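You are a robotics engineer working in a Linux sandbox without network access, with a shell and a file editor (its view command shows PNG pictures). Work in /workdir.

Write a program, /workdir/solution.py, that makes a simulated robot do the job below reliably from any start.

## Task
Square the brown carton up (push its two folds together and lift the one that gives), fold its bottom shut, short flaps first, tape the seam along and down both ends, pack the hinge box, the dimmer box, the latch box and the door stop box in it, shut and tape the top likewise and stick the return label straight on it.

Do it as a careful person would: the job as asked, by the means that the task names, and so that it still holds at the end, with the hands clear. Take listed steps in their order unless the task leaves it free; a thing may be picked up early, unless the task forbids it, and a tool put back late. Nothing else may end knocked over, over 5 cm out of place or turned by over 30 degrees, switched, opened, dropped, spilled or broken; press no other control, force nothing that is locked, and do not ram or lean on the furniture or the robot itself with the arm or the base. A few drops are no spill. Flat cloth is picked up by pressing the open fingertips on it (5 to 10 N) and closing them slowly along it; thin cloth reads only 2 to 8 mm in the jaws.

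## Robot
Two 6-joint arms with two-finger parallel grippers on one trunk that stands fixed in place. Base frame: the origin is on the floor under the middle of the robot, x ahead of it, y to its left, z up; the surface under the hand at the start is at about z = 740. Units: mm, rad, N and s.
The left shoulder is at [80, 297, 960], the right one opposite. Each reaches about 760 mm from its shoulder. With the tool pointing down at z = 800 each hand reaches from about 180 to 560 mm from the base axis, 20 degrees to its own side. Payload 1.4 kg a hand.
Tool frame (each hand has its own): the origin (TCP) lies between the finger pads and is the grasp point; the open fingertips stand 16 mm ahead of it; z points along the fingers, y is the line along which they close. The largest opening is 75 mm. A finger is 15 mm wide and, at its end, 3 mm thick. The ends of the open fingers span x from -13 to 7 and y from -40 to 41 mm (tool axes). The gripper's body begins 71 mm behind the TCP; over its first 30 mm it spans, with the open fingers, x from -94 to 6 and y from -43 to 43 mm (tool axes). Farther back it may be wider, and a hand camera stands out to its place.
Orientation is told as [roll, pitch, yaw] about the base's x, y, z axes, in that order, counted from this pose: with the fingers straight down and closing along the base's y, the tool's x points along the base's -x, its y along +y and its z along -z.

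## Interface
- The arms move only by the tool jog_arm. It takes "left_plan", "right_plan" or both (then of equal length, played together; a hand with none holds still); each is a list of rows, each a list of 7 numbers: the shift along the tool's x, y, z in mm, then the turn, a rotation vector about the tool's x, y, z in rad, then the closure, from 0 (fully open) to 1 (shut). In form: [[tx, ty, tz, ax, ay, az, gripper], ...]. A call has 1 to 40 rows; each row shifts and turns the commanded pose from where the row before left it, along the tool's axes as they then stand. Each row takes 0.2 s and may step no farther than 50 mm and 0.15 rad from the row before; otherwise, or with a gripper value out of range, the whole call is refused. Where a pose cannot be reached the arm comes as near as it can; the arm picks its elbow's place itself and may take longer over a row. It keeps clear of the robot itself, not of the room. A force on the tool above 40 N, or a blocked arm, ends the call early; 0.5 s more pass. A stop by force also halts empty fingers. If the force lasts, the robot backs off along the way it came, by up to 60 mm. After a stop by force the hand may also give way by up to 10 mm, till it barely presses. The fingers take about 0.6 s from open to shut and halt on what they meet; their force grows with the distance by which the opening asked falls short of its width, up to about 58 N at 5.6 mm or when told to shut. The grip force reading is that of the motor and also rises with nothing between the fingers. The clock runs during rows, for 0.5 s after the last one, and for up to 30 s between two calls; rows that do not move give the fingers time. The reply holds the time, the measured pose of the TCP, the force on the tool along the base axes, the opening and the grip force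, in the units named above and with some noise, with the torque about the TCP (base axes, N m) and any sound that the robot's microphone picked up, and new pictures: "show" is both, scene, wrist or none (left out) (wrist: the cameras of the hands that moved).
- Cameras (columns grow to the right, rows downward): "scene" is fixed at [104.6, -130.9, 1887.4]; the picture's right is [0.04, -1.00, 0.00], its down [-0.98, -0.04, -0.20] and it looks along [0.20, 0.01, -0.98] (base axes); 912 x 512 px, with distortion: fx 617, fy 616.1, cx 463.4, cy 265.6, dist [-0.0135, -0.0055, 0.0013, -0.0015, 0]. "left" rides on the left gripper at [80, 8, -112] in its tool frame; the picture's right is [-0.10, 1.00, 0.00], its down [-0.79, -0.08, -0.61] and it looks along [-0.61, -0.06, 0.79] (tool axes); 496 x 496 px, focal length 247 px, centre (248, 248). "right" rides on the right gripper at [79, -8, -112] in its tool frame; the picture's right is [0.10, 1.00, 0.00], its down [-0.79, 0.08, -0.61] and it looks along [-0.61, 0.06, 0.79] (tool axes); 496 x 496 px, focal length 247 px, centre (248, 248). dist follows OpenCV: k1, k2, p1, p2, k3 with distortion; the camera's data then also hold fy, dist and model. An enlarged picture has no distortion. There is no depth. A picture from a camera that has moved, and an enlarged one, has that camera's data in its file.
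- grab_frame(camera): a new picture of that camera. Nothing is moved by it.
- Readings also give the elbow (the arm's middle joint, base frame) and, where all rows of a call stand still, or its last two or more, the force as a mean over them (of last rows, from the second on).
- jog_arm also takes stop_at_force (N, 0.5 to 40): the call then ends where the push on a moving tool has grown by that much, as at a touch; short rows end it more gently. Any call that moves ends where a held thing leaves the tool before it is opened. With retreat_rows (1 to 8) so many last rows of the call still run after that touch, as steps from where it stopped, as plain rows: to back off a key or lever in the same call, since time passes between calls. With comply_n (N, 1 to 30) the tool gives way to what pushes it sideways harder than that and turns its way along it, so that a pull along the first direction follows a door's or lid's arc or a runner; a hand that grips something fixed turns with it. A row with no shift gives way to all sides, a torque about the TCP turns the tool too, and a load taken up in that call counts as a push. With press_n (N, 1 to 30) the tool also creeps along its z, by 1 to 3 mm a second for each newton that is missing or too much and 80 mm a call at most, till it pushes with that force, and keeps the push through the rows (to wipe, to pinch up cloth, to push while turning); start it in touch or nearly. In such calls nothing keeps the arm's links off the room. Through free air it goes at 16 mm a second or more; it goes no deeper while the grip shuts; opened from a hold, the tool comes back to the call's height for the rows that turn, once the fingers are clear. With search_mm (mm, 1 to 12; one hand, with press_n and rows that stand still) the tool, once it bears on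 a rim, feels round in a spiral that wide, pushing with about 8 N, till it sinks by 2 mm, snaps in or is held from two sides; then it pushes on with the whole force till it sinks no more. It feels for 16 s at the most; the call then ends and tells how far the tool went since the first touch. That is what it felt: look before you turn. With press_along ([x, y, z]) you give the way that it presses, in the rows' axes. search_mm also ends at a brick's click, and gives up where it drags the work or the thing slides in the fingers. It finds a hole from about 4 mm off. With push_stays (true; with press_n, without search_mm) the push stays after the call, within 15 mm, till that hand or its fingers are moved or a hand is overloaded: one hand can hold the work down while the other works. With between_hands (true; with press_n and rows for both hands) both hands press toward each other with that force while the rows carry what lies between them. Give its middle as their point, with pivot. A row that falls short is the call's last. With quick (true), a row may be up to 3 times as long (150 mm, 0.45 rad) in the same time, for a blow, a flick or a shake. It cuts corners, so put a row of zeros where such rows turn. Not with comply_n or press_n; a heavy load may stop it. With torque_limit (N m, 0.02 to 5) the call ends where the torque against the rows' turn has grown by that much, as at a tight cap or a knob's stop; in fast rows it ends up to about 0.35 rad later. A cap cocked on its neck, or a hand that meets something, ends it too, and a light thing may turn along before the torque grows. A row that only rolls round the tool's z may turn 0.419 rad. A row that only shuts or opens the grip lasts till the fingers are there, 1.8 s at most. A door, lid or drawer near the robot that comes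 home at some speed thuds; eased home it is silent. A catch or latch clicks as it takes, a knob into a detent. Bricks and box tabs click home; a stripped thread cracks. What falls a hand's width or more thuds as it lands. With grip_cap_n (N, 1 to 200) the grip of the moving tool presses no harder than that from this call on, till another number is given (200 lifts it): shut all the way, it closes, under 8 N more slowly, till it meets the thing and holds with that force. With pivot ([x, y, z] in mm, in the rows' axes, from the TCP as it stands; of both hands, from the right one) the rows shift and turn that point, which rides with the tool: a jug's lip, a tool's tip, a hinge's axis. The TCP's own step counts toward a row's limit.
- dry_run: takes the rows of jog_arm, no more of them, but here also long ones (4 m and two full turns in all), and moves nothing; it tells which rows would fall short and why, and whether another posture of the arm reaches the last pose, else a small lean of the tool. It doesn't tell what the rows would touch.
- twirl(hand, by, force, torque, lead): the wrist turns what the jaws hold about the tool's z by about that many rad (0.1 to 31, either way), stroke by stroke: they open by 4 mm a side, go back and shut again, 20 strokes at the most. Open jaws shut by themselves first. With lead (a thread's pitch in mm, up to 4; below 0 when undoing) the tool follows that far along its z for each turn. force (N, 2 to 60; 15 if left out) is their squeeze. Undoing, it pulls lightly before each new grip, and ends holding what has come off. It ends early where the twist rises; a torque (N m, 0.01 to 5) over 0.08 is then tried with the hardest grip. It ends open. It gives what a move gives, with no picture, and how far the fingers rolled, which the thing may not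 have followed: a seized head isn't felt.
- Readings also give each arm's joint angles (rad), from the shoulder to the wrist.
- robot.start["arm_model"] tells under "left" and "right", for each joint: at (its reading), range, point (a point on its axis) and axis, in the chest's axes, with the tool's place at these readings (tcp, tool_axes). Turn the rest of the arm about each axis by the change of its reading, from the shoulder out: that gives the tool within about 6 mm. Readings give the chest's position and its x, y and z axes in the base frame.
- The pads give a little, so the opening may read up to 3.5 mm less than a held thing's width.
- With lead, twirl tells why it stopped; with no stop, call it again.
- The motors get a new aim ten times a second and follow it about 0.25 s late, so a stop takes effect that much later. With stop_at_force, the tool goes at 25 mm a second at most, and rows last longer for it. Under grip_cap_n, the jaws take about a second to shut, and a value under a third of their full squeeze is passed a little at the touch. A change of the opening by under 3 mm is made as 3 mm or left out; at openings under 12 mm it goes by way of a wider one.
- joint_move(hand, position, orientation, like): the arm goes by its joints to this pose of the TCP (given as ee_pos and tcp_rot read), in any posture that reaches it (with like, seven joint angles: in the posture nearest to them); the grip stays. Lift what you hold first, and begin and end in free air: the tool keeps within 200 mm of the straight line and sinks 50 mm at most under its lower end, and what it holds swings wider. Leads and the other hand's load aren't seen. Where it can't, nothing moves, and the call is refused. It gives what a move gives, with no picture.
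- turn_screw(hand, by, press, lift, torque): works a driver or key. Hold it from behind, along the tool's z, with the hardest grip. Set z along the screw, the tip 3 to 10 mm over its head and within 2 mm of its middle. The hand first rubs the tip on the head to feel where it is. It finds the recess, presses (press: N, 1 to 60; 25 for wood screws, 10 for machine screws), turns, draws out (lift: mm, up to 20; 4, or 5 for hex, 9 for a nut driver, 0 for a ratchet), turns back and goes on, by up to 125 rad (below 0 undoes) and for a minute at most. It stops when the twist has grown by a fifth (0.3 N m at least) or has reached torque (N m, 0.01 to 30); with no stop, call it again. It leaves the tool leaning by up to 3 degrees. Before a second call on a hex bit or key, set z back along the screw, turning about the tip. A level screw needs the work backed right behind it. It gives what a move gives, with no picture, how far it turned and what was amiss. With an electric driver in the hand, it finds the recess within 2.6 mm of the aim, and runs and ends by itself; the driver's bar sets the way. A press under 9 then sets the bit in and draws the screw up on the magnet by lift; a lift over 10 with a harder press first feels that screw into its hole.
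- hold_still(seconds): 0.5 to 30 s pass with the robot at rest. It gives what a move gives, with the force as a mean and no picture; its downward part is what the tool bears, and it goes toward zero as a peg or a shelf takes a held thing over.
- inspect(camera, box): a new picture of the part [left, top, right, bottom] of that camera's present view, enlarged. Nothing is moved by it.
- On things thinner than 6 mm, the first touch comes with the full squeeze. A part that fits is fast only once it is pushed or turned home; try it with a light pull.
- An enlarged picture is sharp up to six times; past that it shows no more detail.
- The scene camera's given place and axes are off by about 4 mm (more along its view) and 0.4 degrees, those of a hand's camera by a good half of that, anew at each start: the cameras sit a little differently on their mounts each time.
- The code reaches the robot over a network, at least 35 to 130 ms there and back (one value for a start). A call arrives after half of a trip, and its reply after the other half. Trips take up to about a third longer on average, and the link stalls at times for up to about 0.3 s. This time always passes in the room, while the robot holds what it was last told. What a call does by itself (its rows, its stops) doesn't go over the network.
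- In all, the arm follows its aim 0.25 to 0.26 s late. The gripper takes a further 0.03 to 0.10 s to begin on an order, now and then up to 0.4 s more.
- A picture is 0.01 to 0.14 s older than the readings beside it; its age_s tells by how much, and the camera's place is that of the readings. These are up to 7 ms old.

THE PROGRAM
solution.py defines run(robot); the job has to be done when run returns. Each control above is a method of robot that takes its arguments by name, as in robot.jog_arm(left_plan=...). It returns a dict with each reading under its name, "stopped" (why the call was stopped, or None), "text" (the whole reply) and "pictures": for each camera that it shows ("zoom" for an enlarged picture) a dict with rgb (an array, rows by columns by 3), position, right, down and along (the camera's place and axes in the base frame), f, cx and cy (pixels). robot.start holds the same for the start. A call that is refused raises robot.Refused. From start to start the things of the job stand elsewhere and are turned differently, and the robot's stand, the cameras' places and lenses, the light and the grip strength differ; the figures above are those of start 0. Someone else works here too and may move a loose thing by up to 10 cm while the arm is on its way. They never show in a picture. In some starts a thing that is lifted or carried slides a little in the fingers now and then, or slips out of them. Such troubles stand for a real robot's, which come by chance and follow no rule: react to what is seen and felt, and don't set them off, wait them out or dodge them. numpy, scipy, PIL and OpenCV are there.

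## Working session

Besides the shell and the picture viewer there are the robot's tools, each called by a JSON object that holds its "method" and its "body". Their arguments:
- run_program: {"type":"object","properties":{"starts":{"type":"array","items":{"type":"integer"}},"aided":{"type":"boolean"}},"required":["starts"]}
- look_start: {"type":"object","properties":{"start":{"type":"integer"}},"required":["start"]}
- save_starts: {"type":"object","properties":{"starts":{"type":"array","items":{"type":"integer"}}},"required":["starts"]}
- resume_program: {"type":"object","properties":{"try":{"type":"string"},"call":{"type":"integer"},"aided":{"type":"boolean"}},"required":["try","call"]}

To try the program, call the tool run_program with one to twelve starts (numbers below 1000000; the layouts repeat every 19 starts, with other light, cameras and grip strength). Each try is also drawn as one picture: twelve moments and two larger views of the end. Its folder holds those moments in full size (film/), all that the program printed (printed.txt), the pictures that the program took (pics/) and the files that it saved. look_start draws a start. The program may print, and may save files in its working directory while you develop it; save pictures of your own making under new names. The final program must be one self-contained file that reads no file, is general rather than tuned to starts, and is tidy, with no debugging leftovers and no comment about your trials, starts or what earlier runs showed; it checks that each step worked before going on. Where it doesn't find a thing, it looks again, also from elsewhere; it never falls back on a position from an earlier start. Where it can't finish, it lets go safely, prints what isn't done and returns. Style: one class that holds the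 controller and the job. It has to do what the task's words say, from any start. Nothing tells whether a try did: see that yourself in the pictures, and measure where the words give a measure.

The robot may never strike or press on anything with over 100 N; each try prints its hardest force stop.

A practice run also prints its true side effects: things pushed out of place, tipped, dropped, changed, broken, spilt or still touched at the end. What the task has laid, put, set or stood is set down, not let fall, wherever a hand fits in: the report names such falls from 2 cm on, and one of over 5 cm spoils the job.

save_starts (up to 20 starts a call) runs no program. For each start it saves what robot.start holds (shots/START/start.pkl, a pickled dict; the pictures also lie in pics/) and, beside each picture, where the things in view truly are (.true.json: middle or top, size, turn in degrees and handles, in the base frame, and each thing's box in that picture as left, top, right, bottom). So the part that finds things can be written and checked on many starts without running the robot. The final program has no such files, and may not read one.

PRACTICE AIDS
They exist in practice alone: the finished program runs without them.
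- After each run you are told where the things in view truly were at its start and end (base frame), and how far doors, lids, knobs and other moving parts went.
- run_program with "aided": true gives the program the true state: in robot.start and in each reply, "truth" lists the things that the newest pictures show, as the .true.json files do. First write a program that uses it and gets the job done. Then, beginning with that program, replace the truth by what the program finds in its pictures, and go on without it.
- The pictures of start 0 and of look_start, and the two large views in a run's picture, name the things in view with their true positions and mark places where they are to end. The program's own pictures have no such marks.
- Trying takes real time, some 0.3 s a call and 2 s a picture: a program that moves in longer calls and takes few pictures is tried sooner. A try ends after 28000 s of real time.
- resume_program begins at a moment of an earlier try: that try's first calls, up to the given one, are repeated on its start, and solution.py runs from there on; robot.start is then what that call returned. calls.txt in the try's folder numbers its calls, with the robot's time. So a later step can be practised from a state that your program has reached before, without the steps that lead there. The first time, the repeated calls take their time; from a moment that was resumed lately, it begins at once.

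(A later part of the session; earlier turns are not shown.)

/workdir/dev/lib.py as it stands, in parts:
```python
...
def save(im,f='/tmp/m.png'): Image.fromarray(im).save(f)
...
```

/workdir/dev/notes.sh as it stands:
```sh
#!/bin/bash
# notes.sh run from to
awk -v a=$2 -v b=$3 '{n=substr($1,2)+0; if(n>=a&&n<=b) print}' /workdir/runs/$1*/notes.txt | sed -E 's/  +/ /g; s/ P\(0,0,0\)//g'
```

{"method": "run_program", "body": {"starts": [13,15,10,9,16,17,2,5], "aided": true}}

```text
start 13: the program ran to its end; ended at 1059 s after 852 calls; force stops 0; side effects: none; picture: runs/080_start13/film.png
truly, at the start (base frame, mm): brown carton middle [424.0, 59.0, 742.0], turned -86.0 degrees; hinge box middle [300.0, 309.0, 754.0], turned 86.0 degrees; brown carton inside top [380.0, 56.0, 828.0], turned -86.0 degrees; dimmer box middle [612.0, 132.0, 759.0], turned 130.0 degrees; latch box middle [483.0, 252.0, 756.0], turned 34.0 degrees; door stop box middle [603.0, 367.0, 757.0], turned 108.0 degrees; return label middle [563.0, -457.0, 815.0], turned -86.0 degrees; brown carton back bottom flap middle [343.0, -118.0, 752.0], turned to 0.0 degrees (shut 90.0, open 0.0); brown carton right bottom flap middle [350.0, -152.0, 745.0], turned to -0.0 degrees (shut 90.0, open 0.0); brown carton back wall middle [437.0, -111.0, 752.0], turned to 178.0 degrees (shut 90.0, open 0.0); brown carton right wall middle [439.0, -146.0, 745.0], turned to 2.0 degrees (shut 90.0, open 0.0); brown carton front bottom flap middle [330.0, 52.0, 742.0], turned to 0.0 degrees (shut 90.0, open 0.0); brown carton left bottom flap middle [332.0, 87.0, 749.0], turned to 0.0 degrees (shut 90.0, open 0.0); brown carton back top flap middle [530.0, -104.0, 752.0],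 turned to 0.0 degrees (shut 90.0, open 0.0); brown carton left wall middle [421.0, 94.0, 749.0], turned to 2.0 degrees (shut 90.0, open 0.0); brown carton right top flap middle [529.0, -139.0, 745.0], turned to -0.0 degrees (shut 90.0, open 0.0)
truly, at the end (base frame, mm): brown carton middle [442.0, 64.0, 792.0], turned 7.0 degrees; door stop box middle [401.0, 11.0, 764.0], turned 8.0 degrees; return label middle [460.0, -66.0, 845.0], turned -83.0 degrees; brown carton left top flap middle [377.0, -30.0, 839.0], turned to 90.0 degrees (shut 90.0, open 0.0); brown carton back top flap middle [463.0, -65.0, 843.0], turned to 90.2 degrees (shut 90.0, open 0.0); brown carton left wall middle [334.0, -36.0, 792.0], turned to 87.7 degrees (shut 90.0, open 0.0); brown carton back wall middle [468.0, -108.0, 792.0], turned to 92.3 degrees (shut 90.0, open 0.0); brown carton front top flap middle [447.0, 21.0, 843.0], turned to 90.2 degrees (shut 90.0, open 0.0); brown carton right top flap middle [534.0, -15.0, 839.0], turned to 90.0 degrees (shut 90.0, open 0.0); brown carton back bottom flap middle [463.0, -65.0, 742.0], turned to 90.0 degrees (shut 90.0, open 0.0); red tape gun middle [475.0, -328.0, 769.0], turned 6.0 degrees; brown carton right wall middle [576.0, -9.0, 792.0], turned to 87.7 degrees (shut 90.0, open 0.0)
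truly, parts that move: brown carton back bottom flap turns from 90 (shut) to 0 (open) degrees: 0 at the start, -16.6 to 90.3 on the way, 90 at the end; brown carton right bottom flap turns from 90 (shut) to 0 (open) degrees: -0 at the start, -0.2 to 136.1 on the way, 89.7 at the end; brown carton back wall turns from 90 (shut) to 0 (open) degrees: 178 at the start, 45 to 178 on the way, 92.3 at the end; brown carton right wall turns from 90 (shut) to 0 (open) degrees: 2 at the start, 2 to 135 on the way, 87.7 at the end; brown carton front bottom flap turns from 90 (shut) to 0 (open) degrees: 0 at the start, -24.8 to 90.3 on the way, 90 at the end; brown carton left bottom flap turns from 90 (shut) to 0 (open) degrees: 0 at the start, 0 to 140.2 on the way, 89.7 at the end; brown carton back top flap turns from 90 (shut) to 0 (open) degrees: 0 at the start, -17.1 to 90.3 on the way, 90.2 at the end; brown carton left wall turns from 90 (shut) to 0 (open) degrees: 2 at the start, 2 to 135 on the way, 87.7 at the end
  search #582 hinge box False sc25 
  hinge box moved 13.5 #585
DONE label #852

start 15: the program ran to its end; ended at 354 s after 257 calls; force stops 0; side effects: none; picture: runs/080_start15/film.png
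truly, at the start (base frame, mm): brown carton middle [506.0, 145.0, 742.0], turned -90.0 degrees; hinge box middle [397.0, 365.0, 754.0], turned -91.0 degrees; brown carton inside top [461.0, 145.0, 828.0], turned -90.0 degrees; dimmer box middle [484.0, 365.0, 759.0], turned -92.0 degrees; latch box middle [571.0, 364.0, 756.0], turned -88.0 degrees; door stop box middle [715.0, 397.0, 757.0], turned 93.0 degrees; return label middle [604.0, -381.0, 815.0], turned -90.0 degrees; brown carton back bottom flap middle [411.0, -25.0, 752.0], turned to 0.0 degrees (shut 90.0, open 0.0); brown carton front bottom flap middle [412.0, 145.0, 742.0], turned to 0.0 degrees (shut 90.0, open 0.0); brown carton back wall middle [505.0, -25.0, 752.0], turned to 178.0 degrees (shut 90.0, open 0.0); brown carton left bottom flap middle [416.0, 180.0, 749.0], turned to 0.0 degrees (shut 90.0, open 0.0); brown carton left wall middle [506.0, 180.0, 749.0], turned to 2.0 degrees (shut 90.0, open 0.0); brown carton back top flap middle [599.0, -26.0, 752.0], turned to 0.0 degrees (shut 90.0, open 0.0); red tape gun middle [523.0, -246.0, 769.0], turned 2.0 degrees; brown carton front top flap middle [600.0, 144.0, 742.0], turned to 0.0 degrees (shut 90.0, open 0.0); brown carton left top flap middle [596.0, 179.0, 749.0], turned to 0.0 degrees (shut 90.0, open 0.0)
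truly, at the end (base frame, mm): brown carton middle [478.0, -71.0, 876.0], turned -16.0 degrees; hinge box middle [397.0, 365.0, 754.0], turned -91.0 degrees; brown carton inside top [501.0, 13.0, 921.0], turned -16.0 degrees; dimmer box middle [484.0, 365.0, 759.0], turned -92.0 degrees; latch box middle [571.0, 364.0, 756.0], turned -88.0 degrees; door stop box middle [715.0, 397.0, 757.0], turned 93.0 degrees; return label middle [604.0, -381.0, 815.0], turned -90.0 degrees; brown carton front bottom flap middle [479.0, -69.0, 970.0], turned to 2.5 degrees (shut 90.0, open 0.0); red tape gun middle [423.0, -294.0, 769.0], turned 60.0 degrees; brown carton left wall middle [387.0, 44.0, 876.0], turned to 87.8 degrees (shut 90.0, open 0.0); brown carton left bottom flap middle [428.0, 31.0, 925.0], turned to 87.4 degrees (shut 90.0, open 0.0); brown carton back bottom flap middle [522.0, 61.0, 953.0], turned to 53.0 degrees (shut 90.0, open 0.0); brown carton back wall middle [531.0, 94.0, 876.0], turned to 92.2 degrees (shut 90.0, open 0.0); brown carton front top flap middle [478.0, -71.0, 783.0], turned to 0.2 degrees (shut 90.0, open 0.0); brown carton right bottom flap middle [581.0, -8.0, 924.0], turned to 88.9 degrees (shut 90.0, open 0.0); brown carton left top flap middle [387.0, 44.0, 786.0], turned to -0.0 degrees (shut 90.0, open 0.0)
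truly, parts that move: brown carton back bottom flap turns from 90 (shut) to 0 (open) degrees: 0 at the start, -17.8 to 90.3 on the way, 53 at the end; brown carton front bottom flap turns from 90 (shut) to 0 (open) degrees: 0 at the start, -31.2 to 21.2 on the way, 2.5 at the end; brown carton back wall turns from 90 (shut) to 0 (open) degrees: 178 at the start, 45 to 178 on the way, 92.2 at the end; brown carton left bottom flap turns from 90 (shut) to 0 (open) degrees: 0 at the start, 0 to 142.9 on the way, 87.4 at the end; brown carton left wall turns from 90 (shut) to 0 (open) degrees: 2 at the start, 2 to 135 on the way, 87.8 at the end; brown carton back top flap turns from 90 (shut) to 0 (open) degrees: 0 at the start, -0.2 to 16 on the way, 4.3 at the end; brown carton front top flap turns from 90 (shut) to 0 (open) degrees: 0 at the start, -0.5 to 2.2 on the way, 0.2 at the end; brown carton left top flap turns from 90 (shut) to 0 (open) degrees: 0 at the start, 0 to 0 on the way, -0 at the end
  search #23 latch box True sc36 (-13,-4,-2)
  [216] the right hand was held back
While shutting and taping, the right hand was held back.
  [217] STOP stopped in row 11 (right hand): the held thing left the tool; the commanded pose is now th
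!! right the near flap [32, -62, 0] -25 (0.0s)
While shutting and taping, no room for the near flap.
  [237] a flap was missed
While shutting and taping, a flap was missed.
  [249] a flap was missed
While shutting and taping, a flap was missed.
FAILED in taped0 #257 Failed('shutting and taping did not succeed') [('repeat', 1248)]

start 10: the program ran to its end; ended at 1005 s after 778 calls; force stops 0; side effects: none; picture: runs/080_start10/film.png
truly, at the start (base frame, mm): brown carton middle [394.0, 79.0, 742.0], turned -97.0 degrees; hinge box middle [274.0, 328.0, 754.0], turned -75.0 degrees; brown carton inside top [350.0, 84.0, 828.0], turned -97.0 degrees; dimmer box middle [655.0, 389.0, 759.0], turned 29.0 degrees; latch box middle [368.0, 403.0, 756.0], turned 176.0 degrees; door stop box middle [484.0, 336.0, 757.0], turned -56.0 degrees; return label middle [558.0, -428.0, 815.0], turned -101.0 degrees; label feeder middle [583.0, -433.0, 777.0], turned -101.0 degrees; red tape gun middle [516.0, -232.0, 769.0], turned 5.0 degrees; brown carton right wall middle [371.0, -125.0, 745.0], turned to 2.0 degrees (shut 90.0, open 0.0); brown carton right bottom flap middle [281.0, -114.0, 745.0], turned to -0.0 degrees (shut 90.0, open 0.0); brown carton right top flap middle [460.0, -135.0, 745.0], turned to -0.0 degrees (shut 90.0, open 0.0); brown carton back wall middle [375.0, -90.0, 752.0], turned to 178.0 degrees (shut 90.0, open 0.0); brown carton back bottom flap middle [282.0, -79.0, 752.0], turned to 0.0 degrees (shut 90.0, open 0.0); brown carton back top flap middle [468.0, -101.0, 752.0], turned to 0.0 degrees (shut 90.0, open 0.0)
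truly, at the end (base frame, mm): brown carton middle [427.0, 53.0, 792.0], turned 4.0 degrees; return label middle [438.0, -78.0, 845.0], turned -85.0 degrees; brown carton back wall middle [446.0, -120.0, 792.0], turned to 92.3 degrees (shut 90.0, open 0.0); brown carton back top flap middle [443.0, -77.0, 843.0], turned to 90.2 degrees (shut 90.0, open 0.0); brown carton front top flap middle [430.0, 10.0, 843.0], turned to 90.2 degrees (shut 90.0, open 0.0); brown carton left top flap middle [358.0, -38.0, 839.0], turned to 89.9 degrees (shut 90.0, open 0.0); red tape gun middle [517.0, -232.0, 769.0], turned 6.0 degrees; brown carton left wall middle [315.0, -42.0, 792.0], turned to 87.7 degrees (shut 90.0, open 0.0); label feeder middle [583.0, -433.0, 777.0], turned -101.0 degrees; brown carton left bottom flap middle [358.0, -38.0, 745.0], turned to 89.7 degrees (shut 90.0, open 0.0); brown carton right top flap middle [515.0, -29.0, 839.0], turned to 89.9 degrees (shut 90.0, open 0.0); brown carton right wall middle [558.0, -25.0, 792.0], turned to 87.7 degrees (shut 90.0, open 0.0)
truly, parts that move: brown carton right wall turns from 90 (shut) to 0 (open) degrees: 2 at the start, 2 to 135 on the way, 87.7 at the end; brown carton right bottom flap turns from 90 (shut) to 0 (open) degrees: -0 at the start, -0.4 to 133.9 on the way, 89.7 at the end; brown carton right top flap turns from 90 (shut) to 0 (open) degrees: -0 at the start, -1.4 to 133.3 on the way, 89.9 at the end; brown carton back wall turns from 90 (shut) to 0 (open) degrees: 178 at the start, 45 to 178 on the way, 92.3 at the end; brown carton back bottom flap turns from 90 (shut) to 0 (open) degrees: 0 at the start, -16.1 to 90.3 on the way, 90 at the end; brown carton back top flap turns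 from 90 (shut) to 0 (open) degrees: 0 at the start, -17.8 to 90.3 on the way, 90.2 at the end; brown carton left bottom flap turns from 90 (shut) to 0 (open) degrees: 0 at the start, 0 to 137.6 on the way, 89.7 at the end; brown carton left wall turns from 90 (shut) to 0 (open) degrees: 2 at the start, 2 to 135 on the way, 87.7 at the end
DONE label #778

start 9: the program ran to its end; ended at 484 s after 345 calls; force stops 0; side effects: none; picture: runs/080_start9/film.png
truly, at the start (base frame, mm): brown carton middle [420.0, 145.0, 742.0], turned -73.0 degrees; hinge box middle [354.0, 449.0, 754.0], turned -154.0 degrees; brown carton inside top [378.0, 132.0, 828.0], turned -73.0 degrees; dimmer box middle [634.0, 457.0, 759.0], turned -34.0 degrees; latch box middle [480.0, 370.0, 756.0], turned -67.0 degrees; door stop box middle [673.0, 332.0, 757.0], turned -54.0 degrees; return label middle [523.0, -398.0, 815.0], turned -73.0 degrees; brown carton back bottom flap middle [380.0, -45.0, 752.0], turned to 0.0 degrees (shut 90.0, open 0.0); brown carton right bottom flap middle [393.0, -77.0, 745.0], turned to -0.0 degrees (shut 90.0, open 0.0); brown carton left bottom flap middle [324.0, 153.0, 749.0], turned to 0.0 degrees (shut 90.0, open 0.0); brown carton left wall middle [410.0, 179.0, 749.0], turned to 2.0 degrees (shut 90.0, open 0.0); brown carton front bottom flap middle [330.0, 118.0, 742.0], turned to 0.0 degrees (shut 90.0, open 0.0); brown carton back wall middle [469.0, -18.0, 752.0], turned to 178.0 degrees (shut 90.0, open 0.0); brown carton right wall middle [480.0, -51.0, 745.0], turned to 2.0 degrees (shut 90.0, open 0.0); brown carton left top flap middle [496.0, 205.0, 749.0], turned to 0.0 degrees (shut 90.0, open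 0.0); brown carton front top flap middle [510.0, 172.0, 742.0], turned to 0.0 degrees (shut 90.0, open 0.0)
truly, at the end (base frame, mm): brown carton middle [437.0, -127.0, 876.0], turned -26.0 degrees; hinge box middle [354.0, 449.0, 754.0], turned -154.0 degrees; dimmer box middle [634.0, 457.0, 759.0], turned -34.0 degrees; latch box middle [480.0, 370.0, 756.0], turned -67.0 degrees; door stop box middle [673.0, 332.0, 757.0], turned -54.0 degrees; return label middle [523.0, -398.0, 815.0], turned -73.0 degrees; brown carton right wall middle [587.0, -104.0, 876.0], turned to 87.7 degrees (shut 90.0, open 0.0); brown carton right bottom flap middle [549.0, -84.0, 923.0], turned to 89.8 degrees (shut 90.0, open 0.0); brown carton front bottom flap middle [456.0, -89.0, 927.0], turned to 89.9 degrees (shut 90.0, open 0.0); label feeder middle [547.0, -391.0, 777.0], turned -73.0 degrees; brown carton left wall middle [368.0, 3.0, 876.0], turned to 87.7 degrees (shut 90.0, open 0.0); red tape gun middle [411.0, -302.0, 769.0], turned 59.0 degrees; brown carton right top flap middle [587.0, -105.0, 787.0], turned to 0.1 degrees (shut 90.0, open 0.0); brown carton left bottom flap middle [406.0, -18.0, 923.0], turned to 89.8 degrees (shut 90.0, open 0.0); brown carton front top flap middle [437.0, -127.0, 783.0], turned to 1.3 degrees (shut 90.0, open 0.0); brown carton back bottom flap middle [500.0, -13.0, 927.0], turned to 90.1 degrees (shut 90.0, open 0.0)
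truly, parts that move: brown carton back bottom flap turns from 90 (shut) to 0 (open) degrees: 0 at the start, -16.7 to 90.3 on the way, 90.1 at the end; brown carton right bottom flap turns from 90 (shut) to 0 (open) degrees: -0 at the start, -0.3 to 140.2 on the way, 89.8 at the end; brown carton left bottom flap turns from 90 (shut) to 0 (open) degrees: 0 at the start, -0.5 to 145 on the way, 89.8 at the end; brown carton left wall turns from 90 (shut) to 0 (open) degrees: 2 at the start, 2 to 135 on the way, 87.7 at the end; brown carton front bottom flap turns from 90 (shut) to 0 (open) degrees: 0 at the start, -24.4 to 90.3 on the way, 89.9 at the end; brown carton back wall turns from 90 (shut) to 0 (open) degrees: 178 at the start, 45 to 178 on the way, 92.3 at the end; brown carton right wall turns from 90 (shut) to 0 (open) degrees: 2 at the start, 2 to 135 on the way, 87.7 at the end; brown carton left top flap turns from 90 (shut) to 0 (open) degrees: 0 at the start, 0 to 0 on the way, -0 at the end
  [256] the right hand was held back
While shutting and taping, the right hand was held back.
  [294] the right hand was held back
While shutting and taping, the right hand was held back.
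  !! room right -4.0 call 308
  !! room right -2.3 call 317
  [319] the right hand was held back
While shutting and taping, the right hand was held back.
  !! room right -18.9 call 333
While shutting and taping, out of reach.
FAILED in taped0 #345 Failed('shutting and taping did not succeed') [('repeat', 1248)]

start 16: the program ran to its end; ended at 1029 s after 831 calls; force stops 1, the hardest at 62 N; side effects: none; picture: runs/080_start16/film.png
truly, at the start (base frame, mm): hinge box middle [262.0, 372.0, 754.0], turned -76.0 degrees; brown carton inside top [374.0, 134.0, 828.0], turned -84.0 degrees; dimmer box middle [367.0, 340.0, 759.0], turned -88.0 degrees; latch box middle [456.0, 361.0, 756.0], turned -104.0 degrees; door stop box middle [537.0, 331.0, 757.0], turned 77.0 degrees; return label middle [325.0, -447.0, 815.0], turned -115.0 degrees; brown carton back bottom flap middle [342.0, -40.0, 752.0], turned to 0.0 degrees (shut 90.0, open 0.0); brown carton right bottom flap middle [350.0, -75.0, 745.0], turned to -0.0 degrees (shut 90.0, open 0.0); brown carton back wall middle [435.0, -31.0, 752.0], turned to 178.0 degrees (shut 90.0, open 0.0); brown carton front bottom flap middle [325.0, 129.0, 742.0], turned to 0.0 degrees (shut 90.0, open 0.0); brown carton right wall middle [439.0, -66.0, 745.0], turned to 2.0 degrees (shut 90.0, open 0.0); brown carton left bottom flap middle [325.0, 164.0, 749.0], turned to 0.0 degrees (shut 90.0, open 0.0); brown carton left wall middle [415.0, 173.0, 749.0], turned to 2.0 degrees (shut 90.0, open 0.0); brown carton back top flap middle [529.0, -22.0, 752.0], turned to 0.0 degrees (shut 90.0, open 0.0); brown carton right top flap middle [529.0, -57.0, 745.0], turned to -0.0 degrees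 (shut 90.0, open 0.0); red tape gun middle [405.0, -279.0, 769.0], turned -11.0 degrees
truly, at the end (base frame, mm): return label middle [270.0, -395.0, 780.0], turned -116.0 degrees; brown carton left top flap middle [385.0, -29.0, 839.0], turned to 90.0 degrees (shut 90.0, open 0.0); brown carton back top flap middle [471.0, -67.0, 843.0], turned to 90.2 degrees (shut 90.0, open 0.0); brown carton left wall middle [342.0, -35.0, 792.0], turned to 87.7 degrees (shut 90.0, open 0.0); red tape gun middle [407.0, -278.0, 769.0], turned -11.0 degrees; brown carton back wall middle [475.0, -110.0, 792.0], turned to 92.3 degrees (shut 90.0, open 0.0); brown carton front top flap middle [457.0, 20.0, 843.0], turned to 90.2 degrees (shut 90.0, open 0.0); brown carton right top flap middle [542.0, -18.0, 839.0], turned to 90.0 degrees (shut 90.0, open 0.0); label feeder middle [348.0, -458.0, 777.0], turned -115.0 degrees; brown carton right wall middle [585.0, -13.0, 792.0], turned to 87.7 degrees (shut 90.0, open 0.0)
truly, parts that move: brown carton back bottom flap turns from 90 (shut) to 0 (open) degrees: 0 at the start, -16.6 to 90.3 on the way, 90 at the end; brown carton right bottom flap turns from 90 (shut) to 0 (open) degrees: -0 at the start, -0.4 to 137 on the way, 89.7 at the end; brown carton back wall turns from 90 (shut) to 0 (open) degrees: 178 at the start, 45 to 178 on the way, 92.3 at the end; brown carton front bottom flap turns from 90 (shut) to 0 (open) degrees: 0 at the start, -24.1 to 90.3 on the way, 90 at the end; brown carton right wall turns from 90 (shut) to 0 (open) degrees: 2 at the start, 2 to 135 on the way, 87.7 at the end; brown carton left bottom flap turns from 90 (shut) to 0 (open) degrees: 0 at the start, 0 to 145.8 on the way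, 89.7 at the end; brown carton left wall turns from 90 (shut) to 0 (open) degrees: 2 at the start, 2 to 135 on the way, 87.7 at the end; brown carton back top flap turns from 90 (shut) to 0 (open) degrees: 0 at the start, -16.6 to 90.3 on the way, 90.2 at the end
  search #400 hinge box False sc26 
  search #432 hinge box False sc28 
  search #524 hinge box False sc22 
  hinge box moved 15.1 #527
  [719] STOP stopped in row 7 (right hand): the held thing left the tool; the commanded pose is now the
  [720] the gun slipped out
While moving the tape gun, the gun slipped out.
  gun moved 16.0 #725
  [779] STOP stopped in row 1 (right hand): the force on the tool passed its limit at 62 N (the reading
  [780] a hand met too much resistance
While sticking the label on, a hand met too much resistance.
  search #795 label False sc-37 
  search #798 label False sc-19 
  label moved 696.5 #807
  [808] the label was moved
While sticking the label on, the label was moved.
  [820] the hands have no room for the label
While sticking the label on, the hands have no room for the label.
FAILED in label #831 Failed('sticking the label on did not succeed') [('repeat', 1248)]

start 17: the program ran to its end; ended at 379 s after 273 calls; force stops 0; side effects: none; picture: runs/080_start17/film.png
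truly, at the start (base frame, mm): brown carton middle [451.0, 72.0, 742.0], turned -82.0 degrees; hinge box middle [363.0, 297.0, 754.0], turned 87.0 degrees; brown carton inside top [407.0, 65.0, 828.0], turned -82.0 degrees; dimmer box middle [371.0, 443.0, 759.0], turned 97.0 degrees; latch box middle [559.0, 368.0, 756.0], turned 10.0 degrees; door stop box middle [737.0, 332.0, 757.0], turned -80.0 degrees; return label middle [535.0, -480.0, 815.0], turned -90.0 degrees; brown carton back bottom flap middle [382.0, -110.0, 752.0], turned to 0.0 degrees (shut 90.0, open 0.0); brown carton right bottom flap middle [391.0, -144.0, 745.0], turned to -0.0 degrees (shut 90.0, open 0.0); brown carton front bottom flap middle [358.0, 58.0, 742.0], turned to 0.0 degrees (shut 90.0, open 0.0); brown carton left bottom flap middle [357.0, 94.0, 749.0], turned to 0.0 degrees (shut 90.0, open 0.0); brown carton back wall middle [475.0, -96.0, 752.0], turned to 178.0 degrees (shut 90.0, open 0.0); brown carton left wall middle [446.0, 106.0, 749.0], turned to 2.0 degrees (shut 90.0, open 0.0); red tape gun middle [432.0, -290.0, 769.0], turned 4.0 degrees; brown carton left top flap middle [535.0, 119.0, 749.0], turned to 0.0 degrees (shut 90.0, open 0.0); brown carton back top flap middle [568.0, -83.0, 752.0], turned to 0.0 degrees (shut 90.0, open 0.0)
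truly, at the end (base frame, mm): brown carton middle [427.0, -38.0, 876.0], turned -38.0 degrees; hinge box middle [363.0, 297.0, 754.0], turned 87.0 degrees; dimmer box middle [371.0, 443.0, 759.0], turned 97.0 degrees; latch box middle [559.0, 368.0, 756.0], turned 10.0 degrees; door stop box middle [737.0, 332.0, 757.0], turned -80.0 degrees; return label middle [535.0, -480.0, 815.0], turned -90.0 degrees; brown carton left bottom flap middle [420.0, 76.0, 926.0], turned to 85.7 degrees (shut 90.0, open 0.0); brown carton left wall middle [388.0, 104.0, 876.0], turned to 87.8 degrees (shut 90.0, open 0.0); red tape gun middle [320.0, -332.0, 769.0], turned 39.0 degrees; brown carton back bottom flap middle [519.0, 68.0, 954.0], turned to 50.5 degrees (shut 90.0, open 0.0); brown carton left top flap middle [387.0, 104.0, 786.0], turned to 0.0 degrees (shut 90.0, open 0.0); brown carton back wall middle [539.0, 94.0, 876.0], turned to 92.2 degrees (shut 90.0, open 0.0); brown carton front bottom flap middle [428.0, -36.0, 970.0], turned to 2.5 degrees (shut 90.0, open 0.0); brown carton right bottom flap middle [546.0, -20.0, 924.0], turned to 88.8 degrees (shut 90.0, open 0.0); brown carton back top flap middle [536.0, 90.0, 783.0], turned to 7.1 degrees (shut 90.0, open 0.0); brown carton front top flap middle [425.0, -40.0, 783.0], turned to -3.6 degrees (shut 90.0, open 0.0)
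truly, parts that move: brown carton back bottom flap turns from 90 (shut) to 0 (open) degrees: 0 at the start, -17.6 to 90.3 on the way, 50.5 at the end; brown carton right bottom flap turns from 90 (shut) to 0 (open) degrees: -0 at the start, -0.3 to 132.2 on the way, 88.8 at the end; brown carton front bottom flap turns from 90 (shut) to 0 (open) degrees: 0 at the start, -31.3 to 20.9 on the way, 2.5 at the end; brown carton left bottom flap turns from 90 (shut) to 0 (open) degrees: 0 at the start, 0 to 142.1 on the way, 85.7 at the end; brown carton back wall turns from 90 (shut) to 0 (open) degrees: 178 at the start, 45 to 178 on the way, 92.2 at the end; brown carton left wall turns from 90 (shut) to 0 (open) degrees: 2 at the start, 2 to 135 on the way, 87.8 at the end; brown carton left top flap turns from 90 (shut) to 0 (open) degrees: 0 at the start, 0 to 0 on the way, 0 at the end; brown carton back top flap turns from 90 (shut) to 0 (open) degrees: 0 at the start, 0 to 18.2 on the way, 7.1 at the end
  gun moved 9.2 #120
  [215] the right hand was held back
While shutting and taping, the right hand was held back.
  [216] STOP stopped in row 7 (right hand): the held thing left the tool; the commanded pose is now the
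  !! room right -13.7 call 226
While shutting and taping, out of reach.
While shutting and taping, the carton is not to be seen.
While shutting and taping, the carton is not to be seen.
While shutting and taping, the carton is not to be seen.
FAILED in taped0 #273 Failed('shutting and taping did not succeed') [('repeat', 1248)]

start 2: the program ran to its end; ended at 362 s after 255 calls; force stops 0; side effects: none; picture: runs/080_start2/film.png
truly, at the start (base frame, mm): hinge box middle [350.0, 395.0, 754.0], turned 94.0 degrees; brown carton inside top [479.0, 269.0, 828.0], turned -93.0 degrees; dimmer box middle [431.0, 543.0, 759.0], turned 0.0 degrees; latch box middle [686.0, 470.0, 756.0], turned -144.0 degrees; door stop box middle [557.0, 471.0, 757.0], turned -9.0 degrees; return label middle [524.0, -342.0, 815.0], turned -77.0 degrees; brown carton left bottom flap middle [436.0, 307.0, 749.0], turned to 0.0 degrees (shut 90.0, open 0.0); brown carton right bottom flap middle [424.0, 67.0, 745.0], turned to -0.0 degrees (shut 90.0, open 0.0); brown carton back bottom flap middle [421.0, 102.0, 752.0], turned to 0.0 degrees (shut 90.0, open 0.0); brown carton front bottom flap middle [430.0, 272.0, 742.0], turned to 0.0 degrees (shut 90.0, open 0.0); brown carton left wall middle [526.0, 302.0, 749.0], turned to 2.0 degrees (shut 90.0, open 0.0); brown carton right wall middle [513.0, 62.0, 745.0], turned to 2.0 degrees (shut 90.0, open 0.0); brown carton back wall middle [515.0, 97.0, 752.0], turned to 178.0 degrees (shut 90.0, open 0.0); red tape gun middle [519.0, -145.0, 769.0], turned 7.0 degrees; brown carton left top flap middle [615.0, 297.0, 749.0], turned to 0.0 degrees (shut 90.0, open 0.0); brown carton right top flap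 middle [603.0, 58.0, 745.0], turned to -0.0 degrees (shut 90.0, open 0.0)
truly, at the end (base frame, mm): brown carton middle [467.0, 30.0, 876.0], turned -12.0 degrees; hinge box middle [350.0, 395.0, 754.0], turned 94.0 degrees; brown carton inside top [485.0, 115.0, 921.0], turned -12.0 degrees; dimmer box middle [431.0, 543.0, 759.0], turned 0.0 degrees; latch box middle [686.0, 470.0, 756.0], turned -144.0 degrees; door stop box middle [557.0, 471.0, 757.0], turned -9.0 degrees; return label middle [524.0, -342.0, 815.0], turned -77.0 degrees; brown carton left bottom flap middle [411.0, 130.0, 926.0], turned to 86.0 degrees (shut 90.0, open 0.0); brown carton back bottom flap middle [502.0, 165.0, 953.0], turned to 53.2 degrees (shut 90.0, open 0.0); brown carton left wall middle [369.0, 140.0, 876.0], turned to 87.8 degrees (shut 90.0, open 0.0); brown carton back wall middle [510.0, 199.0, 876.0], turned to 92.2 degrees (shut 90.0, open 0.0); brown carton front bottom flap middle [467.0, 32.0, 970.0], turned to 2.5 degrees (shut 90.0, open 0.0); brown carton left top flap middle [369.0, 140.0, 787.0], turned to -0.0 degrees (shut 90.0, open 0.0); red tape gun middle [419.0, -253.0, 769.0], turned 59.0 degrees; brown carton right bottom flap middle [566.0, 99.0, 924.0], turned to 88.9 degrees (shut 90.0, open 0.0); brown carton back top flap middle [509.0, 197.0, 783.0], turned to 2.3 degrees (shut 90.0, open 0.0)
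truly, parts that move: brown carton left bottom flap turns from 90 (shut) to 0 (open) degrees: 0 at the start, -0.6 to 144.2 on the way, 86 at the end; brown carton right bottom flap turns from 90 (shut) to 0 (open) degrees: -0 at the start, -0.7 to 138.6 on the way, 88.9 at the end; brown carton back bottom flap turns from 90 (shut) to 0 (open) degrees: 0 at the start, -17.3 to 90.3 on the way, 53.2 at the end; brown carton front bottom flap turns from 90 (shut) to 0 (open) degrees: 0 at the start, -32.9 to 22 on the way, 2.5 at the end; brown carton left wall turns from 90 (shut) to 0 (open) degrees: 2 at the start, 2 to 135 on the way, 87.8 at the end; brown carton right wall turns from 90 (shut) to 0 (open) degrees: 2 at the start, 2 to 135 on the way, 87.8 at the end; brown carton back wall turns from 90 (shut) to 0 (open) degrees: 178 at the start, 45 to 178 on the way, 92.2 at the end; brown carton left top flap turns from 90 (shut) to 0 (open) degrees: 0 at the start, 0 to 0 on the way, -0 at the end
  [214] the right hand was held back
While shutting and taping, the right hand was held back.
  [215] STOP stopped in row 11 (right hand): the held thing left the tool; the commanded pose is now th
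!! right the near flap [32, -62, 0] -53 (0.0s)
While shutting and taping, no room for the near flap.
  [235] a flap was missed
While shutting and taping, a flap was missed.
  [247] a flap was missed
While shutting and taping, a flap was missed.
FAILED in taped0 #255 Failed('shutting and taping did not succeed') [('repeat', 1248)]

start 5: the program ran to its end; ended at 850 s after 624 calls; force stops 0; side effects: returns stops is still touched; picture: runs/080_start5/film.png
truly, at the start (base frame, mm): hinge box middle [397.0, 406.0, 754.0], turned 146.0 degrees; brown carton inside top [430.0, 221.0, 828.0], turned -101.0 degrees; dimmer box middle [590.0, 495.0, 759.0], turned -67.0 degrees; latch box middle [759.0, 445.0, 756.0], turned 168.0 degrees; door stop box middle [674.0, 348.0, 757.0], turned 130.0 degrees; return label middle [531.0, -358.0, 815.0], turned -101.0 degrees; brown carton back bottom flap middle [350.0, 64.0, 752.0], turned to 0.0 degrees (shut 90.0, open 0.0); brown carton back wall middle [442.0, 46.0, 752.0], turned to 178.0 degrees (shut 90.0, open 0.0); brown carton left bottom flap middle [392.0, 264.0, 749.0], turned to 0.0 degrees (shut 90.0, open 0.0); brown carton front bottom flap middle [382.0, 230.0, 742.0], turned to 0.0 degrees (shut 90.0, open 0.0); brown carton back top flap middle [534.0, 28.0, 752.0], turned to 0.0 degrees (shut 90.0, open 0.0); brown carton left wall middle [481.0, 247.0, 749.0], turned to 2.0 degrees (shut 90.0, open 0.0); red tape gun middle [512.0, -191.0, 769.0], turned -2.0 degrees; brown carton front top flap middle [566.0, 195.0, 742.0], turned to 0.0 degrees (shut 90.0, open 0.0); brown carton left top flap middle [569.0, 230.0, 749.0], turned to 0.0 degrees (shut 90.0, open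 0.0)
truly, at the end (base frame, mm): brown carton middle [425.0, -2.0, 792.0], turned -171.0 degrees; hinge box middle [354.0, 108.0, 761.0], turned 10.0 degrees; brown carton inside top [412.0, 83.0, 748.0], turned -171.0 degrees; dimmer box middle [371.0, 37.0, 766.0], turned -170.0 degrees; latch box middle [759.0, 445.0, 756.0], turned 168.0 degrees; door stop box middle [449.0, 106.0, 967.0], turned -171.0 degrees; return label middle [531.0, -358.0, 815.0], turned -101.0 degrees; brown carton back top flap middle [393.0, 168.0, 886.0], turned to 0.7 degrees (shut 90.0, open 0.0); brown carton left top flap middle [530.0, 102.0, 882.0], turned to -1.2 degrees (shut 90.0, open 0.0); brown carton front top flap middle [426.0, -4.0, 886.0], turned to -2.6 degrees (shut 90.0, open 0.0); brown carton right top flap middle [305.0, 67.0, 879.0], turned to 22.5 degrees (shut 90.0, open 0.0); brown carton left wall middle [529.0, 102.0, 792.0], turned to 87.7 degrees (shut 90.0, open 0.0); brown carton back wall middle [392.0, 168.0, 792.0], turned to 92.3 degrees (shut 90.0, open 0.0); brown carton left bottom flap middle [487.0, 93.0, 746.0], turned to 89.8 degrees (shut 90.0, open 0.0); brown carton back bottom flap middle [399.0, 126.0, 742.0], turned to 90.1 degrees (shut 90.0, open 0.0); brown carton front bottom flap middle [419.0, 40.0, 742.0], turned to 90.1 degrees (shut 90.0, open 0.0)
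truly, parts that move: brown carton back bottom flap turns from 90 (shut) to 0 (open) degrees: 0 at the start, -16.8 to 90.3 on the way, 90.1 at the end; brown carton back wall turns from 90 (shut) to 0 (open) degrees: 178 at the start, 45 to 178 on the way, 92.3 at the end; brown carton left bottom flap turns from 90 (shut) to 0 (open) degrees: 0 at the start, 0 to 146.2 on the way, 89.8 at the end; brown carton front bottom flap turns from 90 (shut) to 0 (open) degrees: 0 at the start, -32.3 to 90.3 on the way, 90.1 at the end; brown carton back top flap turns from 90 (shut) to 0 (open) degrees: 0 at the start, -0.5 to 3.2 on the way, 0.7 at the end; brown carton left wall turns from 90 (shut) to 0 (open) degrees: 2 at the start, 2 to 135 on the way, 87.7 at the end; brown carton front top flap turns from 90 (shut) to 0 (open) degrees: 0 at the start, -15.9 to 5.2 on the way, -2.6 at the end; brown carton left top flap turns from 90 (shut) to 0 (open) degrees: 0 at the start, -13.4 to 0.4 on the way, -1.2 at the end
  search #400 hinge box True sc36 (-4,-7,-1)
  search #461 hinge box True sc37 (11,-1,15)
 carton #506 (380,84,-80) sq90 sc52 err(-6,-29,0,-2) (0,1,-3,1) (90,90,90,90)
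  held #519 door stop box [ 3.4 -0.2 -4.2 -0.1 -1.7  0.1] 35.2
  [524] the left hand was held back
While packing, the left hand was held back.
  [559] the left hand was held back
While packing, the left hand was held back.
  held #588 door stop box [ 1.3 -0.3 -4.9 -0.1  0.2  0.2] 27.1
  [593] the left hand was held back
While packing, the left hand was held back.
  [624] the door stop box is not seen in the hand
FAILED in packed #624 IndexError('tuple index out of range') [('repeat', 1244), ('pack_next', 1942), ('set_down', 1196), ('find_held', 2328)]
```

```bash
cd /workdir && for s in 15 17 2; do dev/notes.sh 080_start$s 0 217 | grep " turned\| far \| near \|TROU" | cut -c1-170 | awk 'NR==1||NR>=7'; done;  python3 - <<'E'
from PIL import Image
import glob
f=[sorted(glob.glob('runs/080_start%d/n2[01]*.png'%s))[-1] for s in (15,17)]; print(f)
a=[Image.open(x) for x in f]
w,h=a[0].size
m=Image.new('RGB',(w,2*h))
for i,x in enumerate(a): m.paste(x,(0,i*h))
m.save('/tmp/m.png')
E
```

```text
#191 far |l e(-2,-1,-2) P(-1,0,-6) w2 |r e(-2,0,-2) P(1,0,-3) w0
#202 far 70 |l e(0,3,-3) P(1,-1,-7) w36 |r e(-4,0,7) P(4,2,-4) w3
#203 far 80 |l e(1,6,-5) P(1,0,-7) w36 |r e(-4,0,8) P(4,1,-4) w3
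#204 far 90 |l e(3,8,2) P(1,0,-6) w36 |r e(-3,-1,8) P(4,1,-4) w3
#205 far 91 |l e(3,7,3) P(2,-1,-7) w36 |r e(-3,0,7) P(4,1,-4) w3
#206 far 92 |l e(1,2,5) P(2,-2,-9) w0 |r e(-3,-1,7) P(5,1,-4) w3
#208 near 0 |l e(-1,-1,-2) P(-1,-1,-20) w0 |r e(-1,-5,-2) P(1,2,-2) w36
#209 near 8 |l e(-1,-1,-2) P(-1,-1,-20) w0 |r e(0,-2,-2) P(2,4,-3) w36
#210 near 16 |l e(-1,0,-2) P(-1,-2,-20) w0 |r e(0,-2,-3) P(2,4,-4) w36
#211 near 26 |l e(3,3,-2) P(-1,-2,-20) w0 |r e(-1,-4,-13) P(2,5,-6) w36
#212 near 38 |l e(3,4,-2) P(-1,-2,-20) w0 |r e(-5,-9,-7) P(2,4,-7) w36
#213 near 50 |l e(6,7,-3) P(-1,-2,-20) w0 |r e(-7,-11,-4) P(2,4,-8) w36
#214 near 64 |l e(9,13,-3) P(-1,-2,-20) w0 |r e(-9,-13,7) P(1,4,-9) w36
#215 near 78 |l e(12,16,-3) P(-2,-3,-20) w0 |r e(-9,-13,19) P(1,4,-11) w37
#215 TROUBLE the right hand was held back |l e(12,16,-3) P(-2,-3,-20) w0 |r e(-9,-13,19) P(1,4,-11) w37 Bbf=90 Btf=16 fbf=20 lbf=90 lw=87 rbf=90 (459,-61,874) -28.0
#190 far |l e(0,-2,-2) P(-1,0,-6) w3 |r e(-2,-1,-5) P(0,0,-3) w0
#201 far 70 |l e(0,2,-3) P(-1,-2,-7) w36 |r e(-3,-1,6) P(3,2,-4) w3
#202 far 80 |l e(1,5,-5) P(-1,-1,-6) w36 |r e(-3,0,6) P(3,2,-4) w3
#203 far 90 |l e(3,7,5) P(0,0,-6) w36 |r e(-2,-1,6) P(2,1,-4) w3
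#204 far 91 |l e(3,6,5) P(0,-1,-8) w36 |r e(-1,-1,6) P(3,1,-4) w3
#205 far 92 |l e(0,-1,8) P(1,-3,-9) w0 |r e(-2,-1,6) P(3,1,-4) w3
#207 near 0 |l e(0,0,-3) P(-1,-1,-20) w0 |r e(-1,-5,-4) P(1,2,-2) w36
#208 near 8 |l e(0,1,-3) P(-1,-2,-20) w0 |r e(1,-2,-4) P(2,4,-3) w36
#209 near 16 |l e(0,1,-3) P(-1,-2,-20) w0 |r e(1,-2,-7) P(2,4,-4) w36
#210 near 26 |l e(2,3,-3) P(-1,-3,-20) w0 |r e(0,-4,-6) P(2,5,-6) w36
#211 near 38 |l e(7,4,-3) P(-1,-3,-20) w0 |r e(-4,-10,-16) P(2,5,-7) w36
#212 near 50 |l e(8,8,-3) P(-2,-3,-20) w0 |r e(-8,-16,-7) P(1,4,-7) w36
#213 near 64 |l e(11,13,-5) P(-2,-3,-20) w0 |r e(-10,-18,4) P(1,4,-9) w37
#214 near 78 |l e(15,18,-6) P(-3,-4,-20) w0 |r e(-10,-17,17) P(0,4,-11) w37
#214 TROUBLE the right hand was held back |l e(15,18,-6) P(-3,-4,-20) w0 |r e(-10,-17,17) P(0,4,-11) w37 Bbf=90 Btf=18 fbf=16 lbf=90 lw=87 rbf=90 (421,-73,874) -32.0
#189 far |l e(-1,0,-3) P(-1,0,-6) w3 |r e(-1,-1,-5) P(0,-1,-3) w0
#200 far 70 |l e(-1,2,-3) P(0,-2,-7) w36 |r e(-1,0,5) P(1,2,-4) w3
#201 far 80 |l e(0,3,-4) P(0,-1,-7) w36 |r e(-1,-1,5) P(1,1,-4) w3
#202 far 90 |l e(0,5,1) P(0,0,-6) w36 |r e(0,-1,5) P(1,0,-4) w3
#203 far 91 |l e(1,5,2) P(1,-1,-7) w36 |r e(0,-1,5) P(1,0,-4) w3
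#204 far 92 |l e(1,3,4) P(1,-2,-8) w0 |r e(-1,-1,4) P(1,1,-4) w3
#206 near 0 |l e(0,1,-5) P(-1,-1,-20) w0 |r e(-2,-5,-4) P(1,2,-2) w36
#207 near 8 |l e(0,0,-4) P(-1,-2,-20) w0 |r e(0,-2,-5) P(2,3,-3) w36
#208 near 16 |l e(0,1,-5) P(-1,-2,-20) w0 |r e(0,0,-5) P(2,4,-4) w36
#209 near 26 |l e(1,2,-5) P(-1,-3,-20) w0 |r e(1,-4,-13) P(2,4,-6) w36
#210 near 38 |l e(2,3,-5) P(-1,-3,-20) w0 |r e(-3,-10,-8) P(1,4,-7) w36
#211 near 50 |l e(4,7,-6) P(-1,-3,-20) w0 |r e(-4,-12,-2) P(1,3,-7) w36
#212 near 64 |l e(7,12,-5) P(-1,-3,-20) w0 |r e(-5,-14,9) P(1,3,-9) w37
#213 near 78 |l e(10,17,-5) P(-1,-4,-20) w0 |r e(-6,-14,22) P(1,3,-11) w37
#213 TROUBLE the right hand was held back |l e(10,17,-5) P(-1,-4,-20) w0 |r e(-6,-14,22) P(1,3,-11) w37 Bbf=90 Btf=14 fbf=20 lbf=90 lw=87 rbf=90 (447,29,874) -23.0
['runs/080_start15/n215.png', 'runs/080_start17/n214.png']
```

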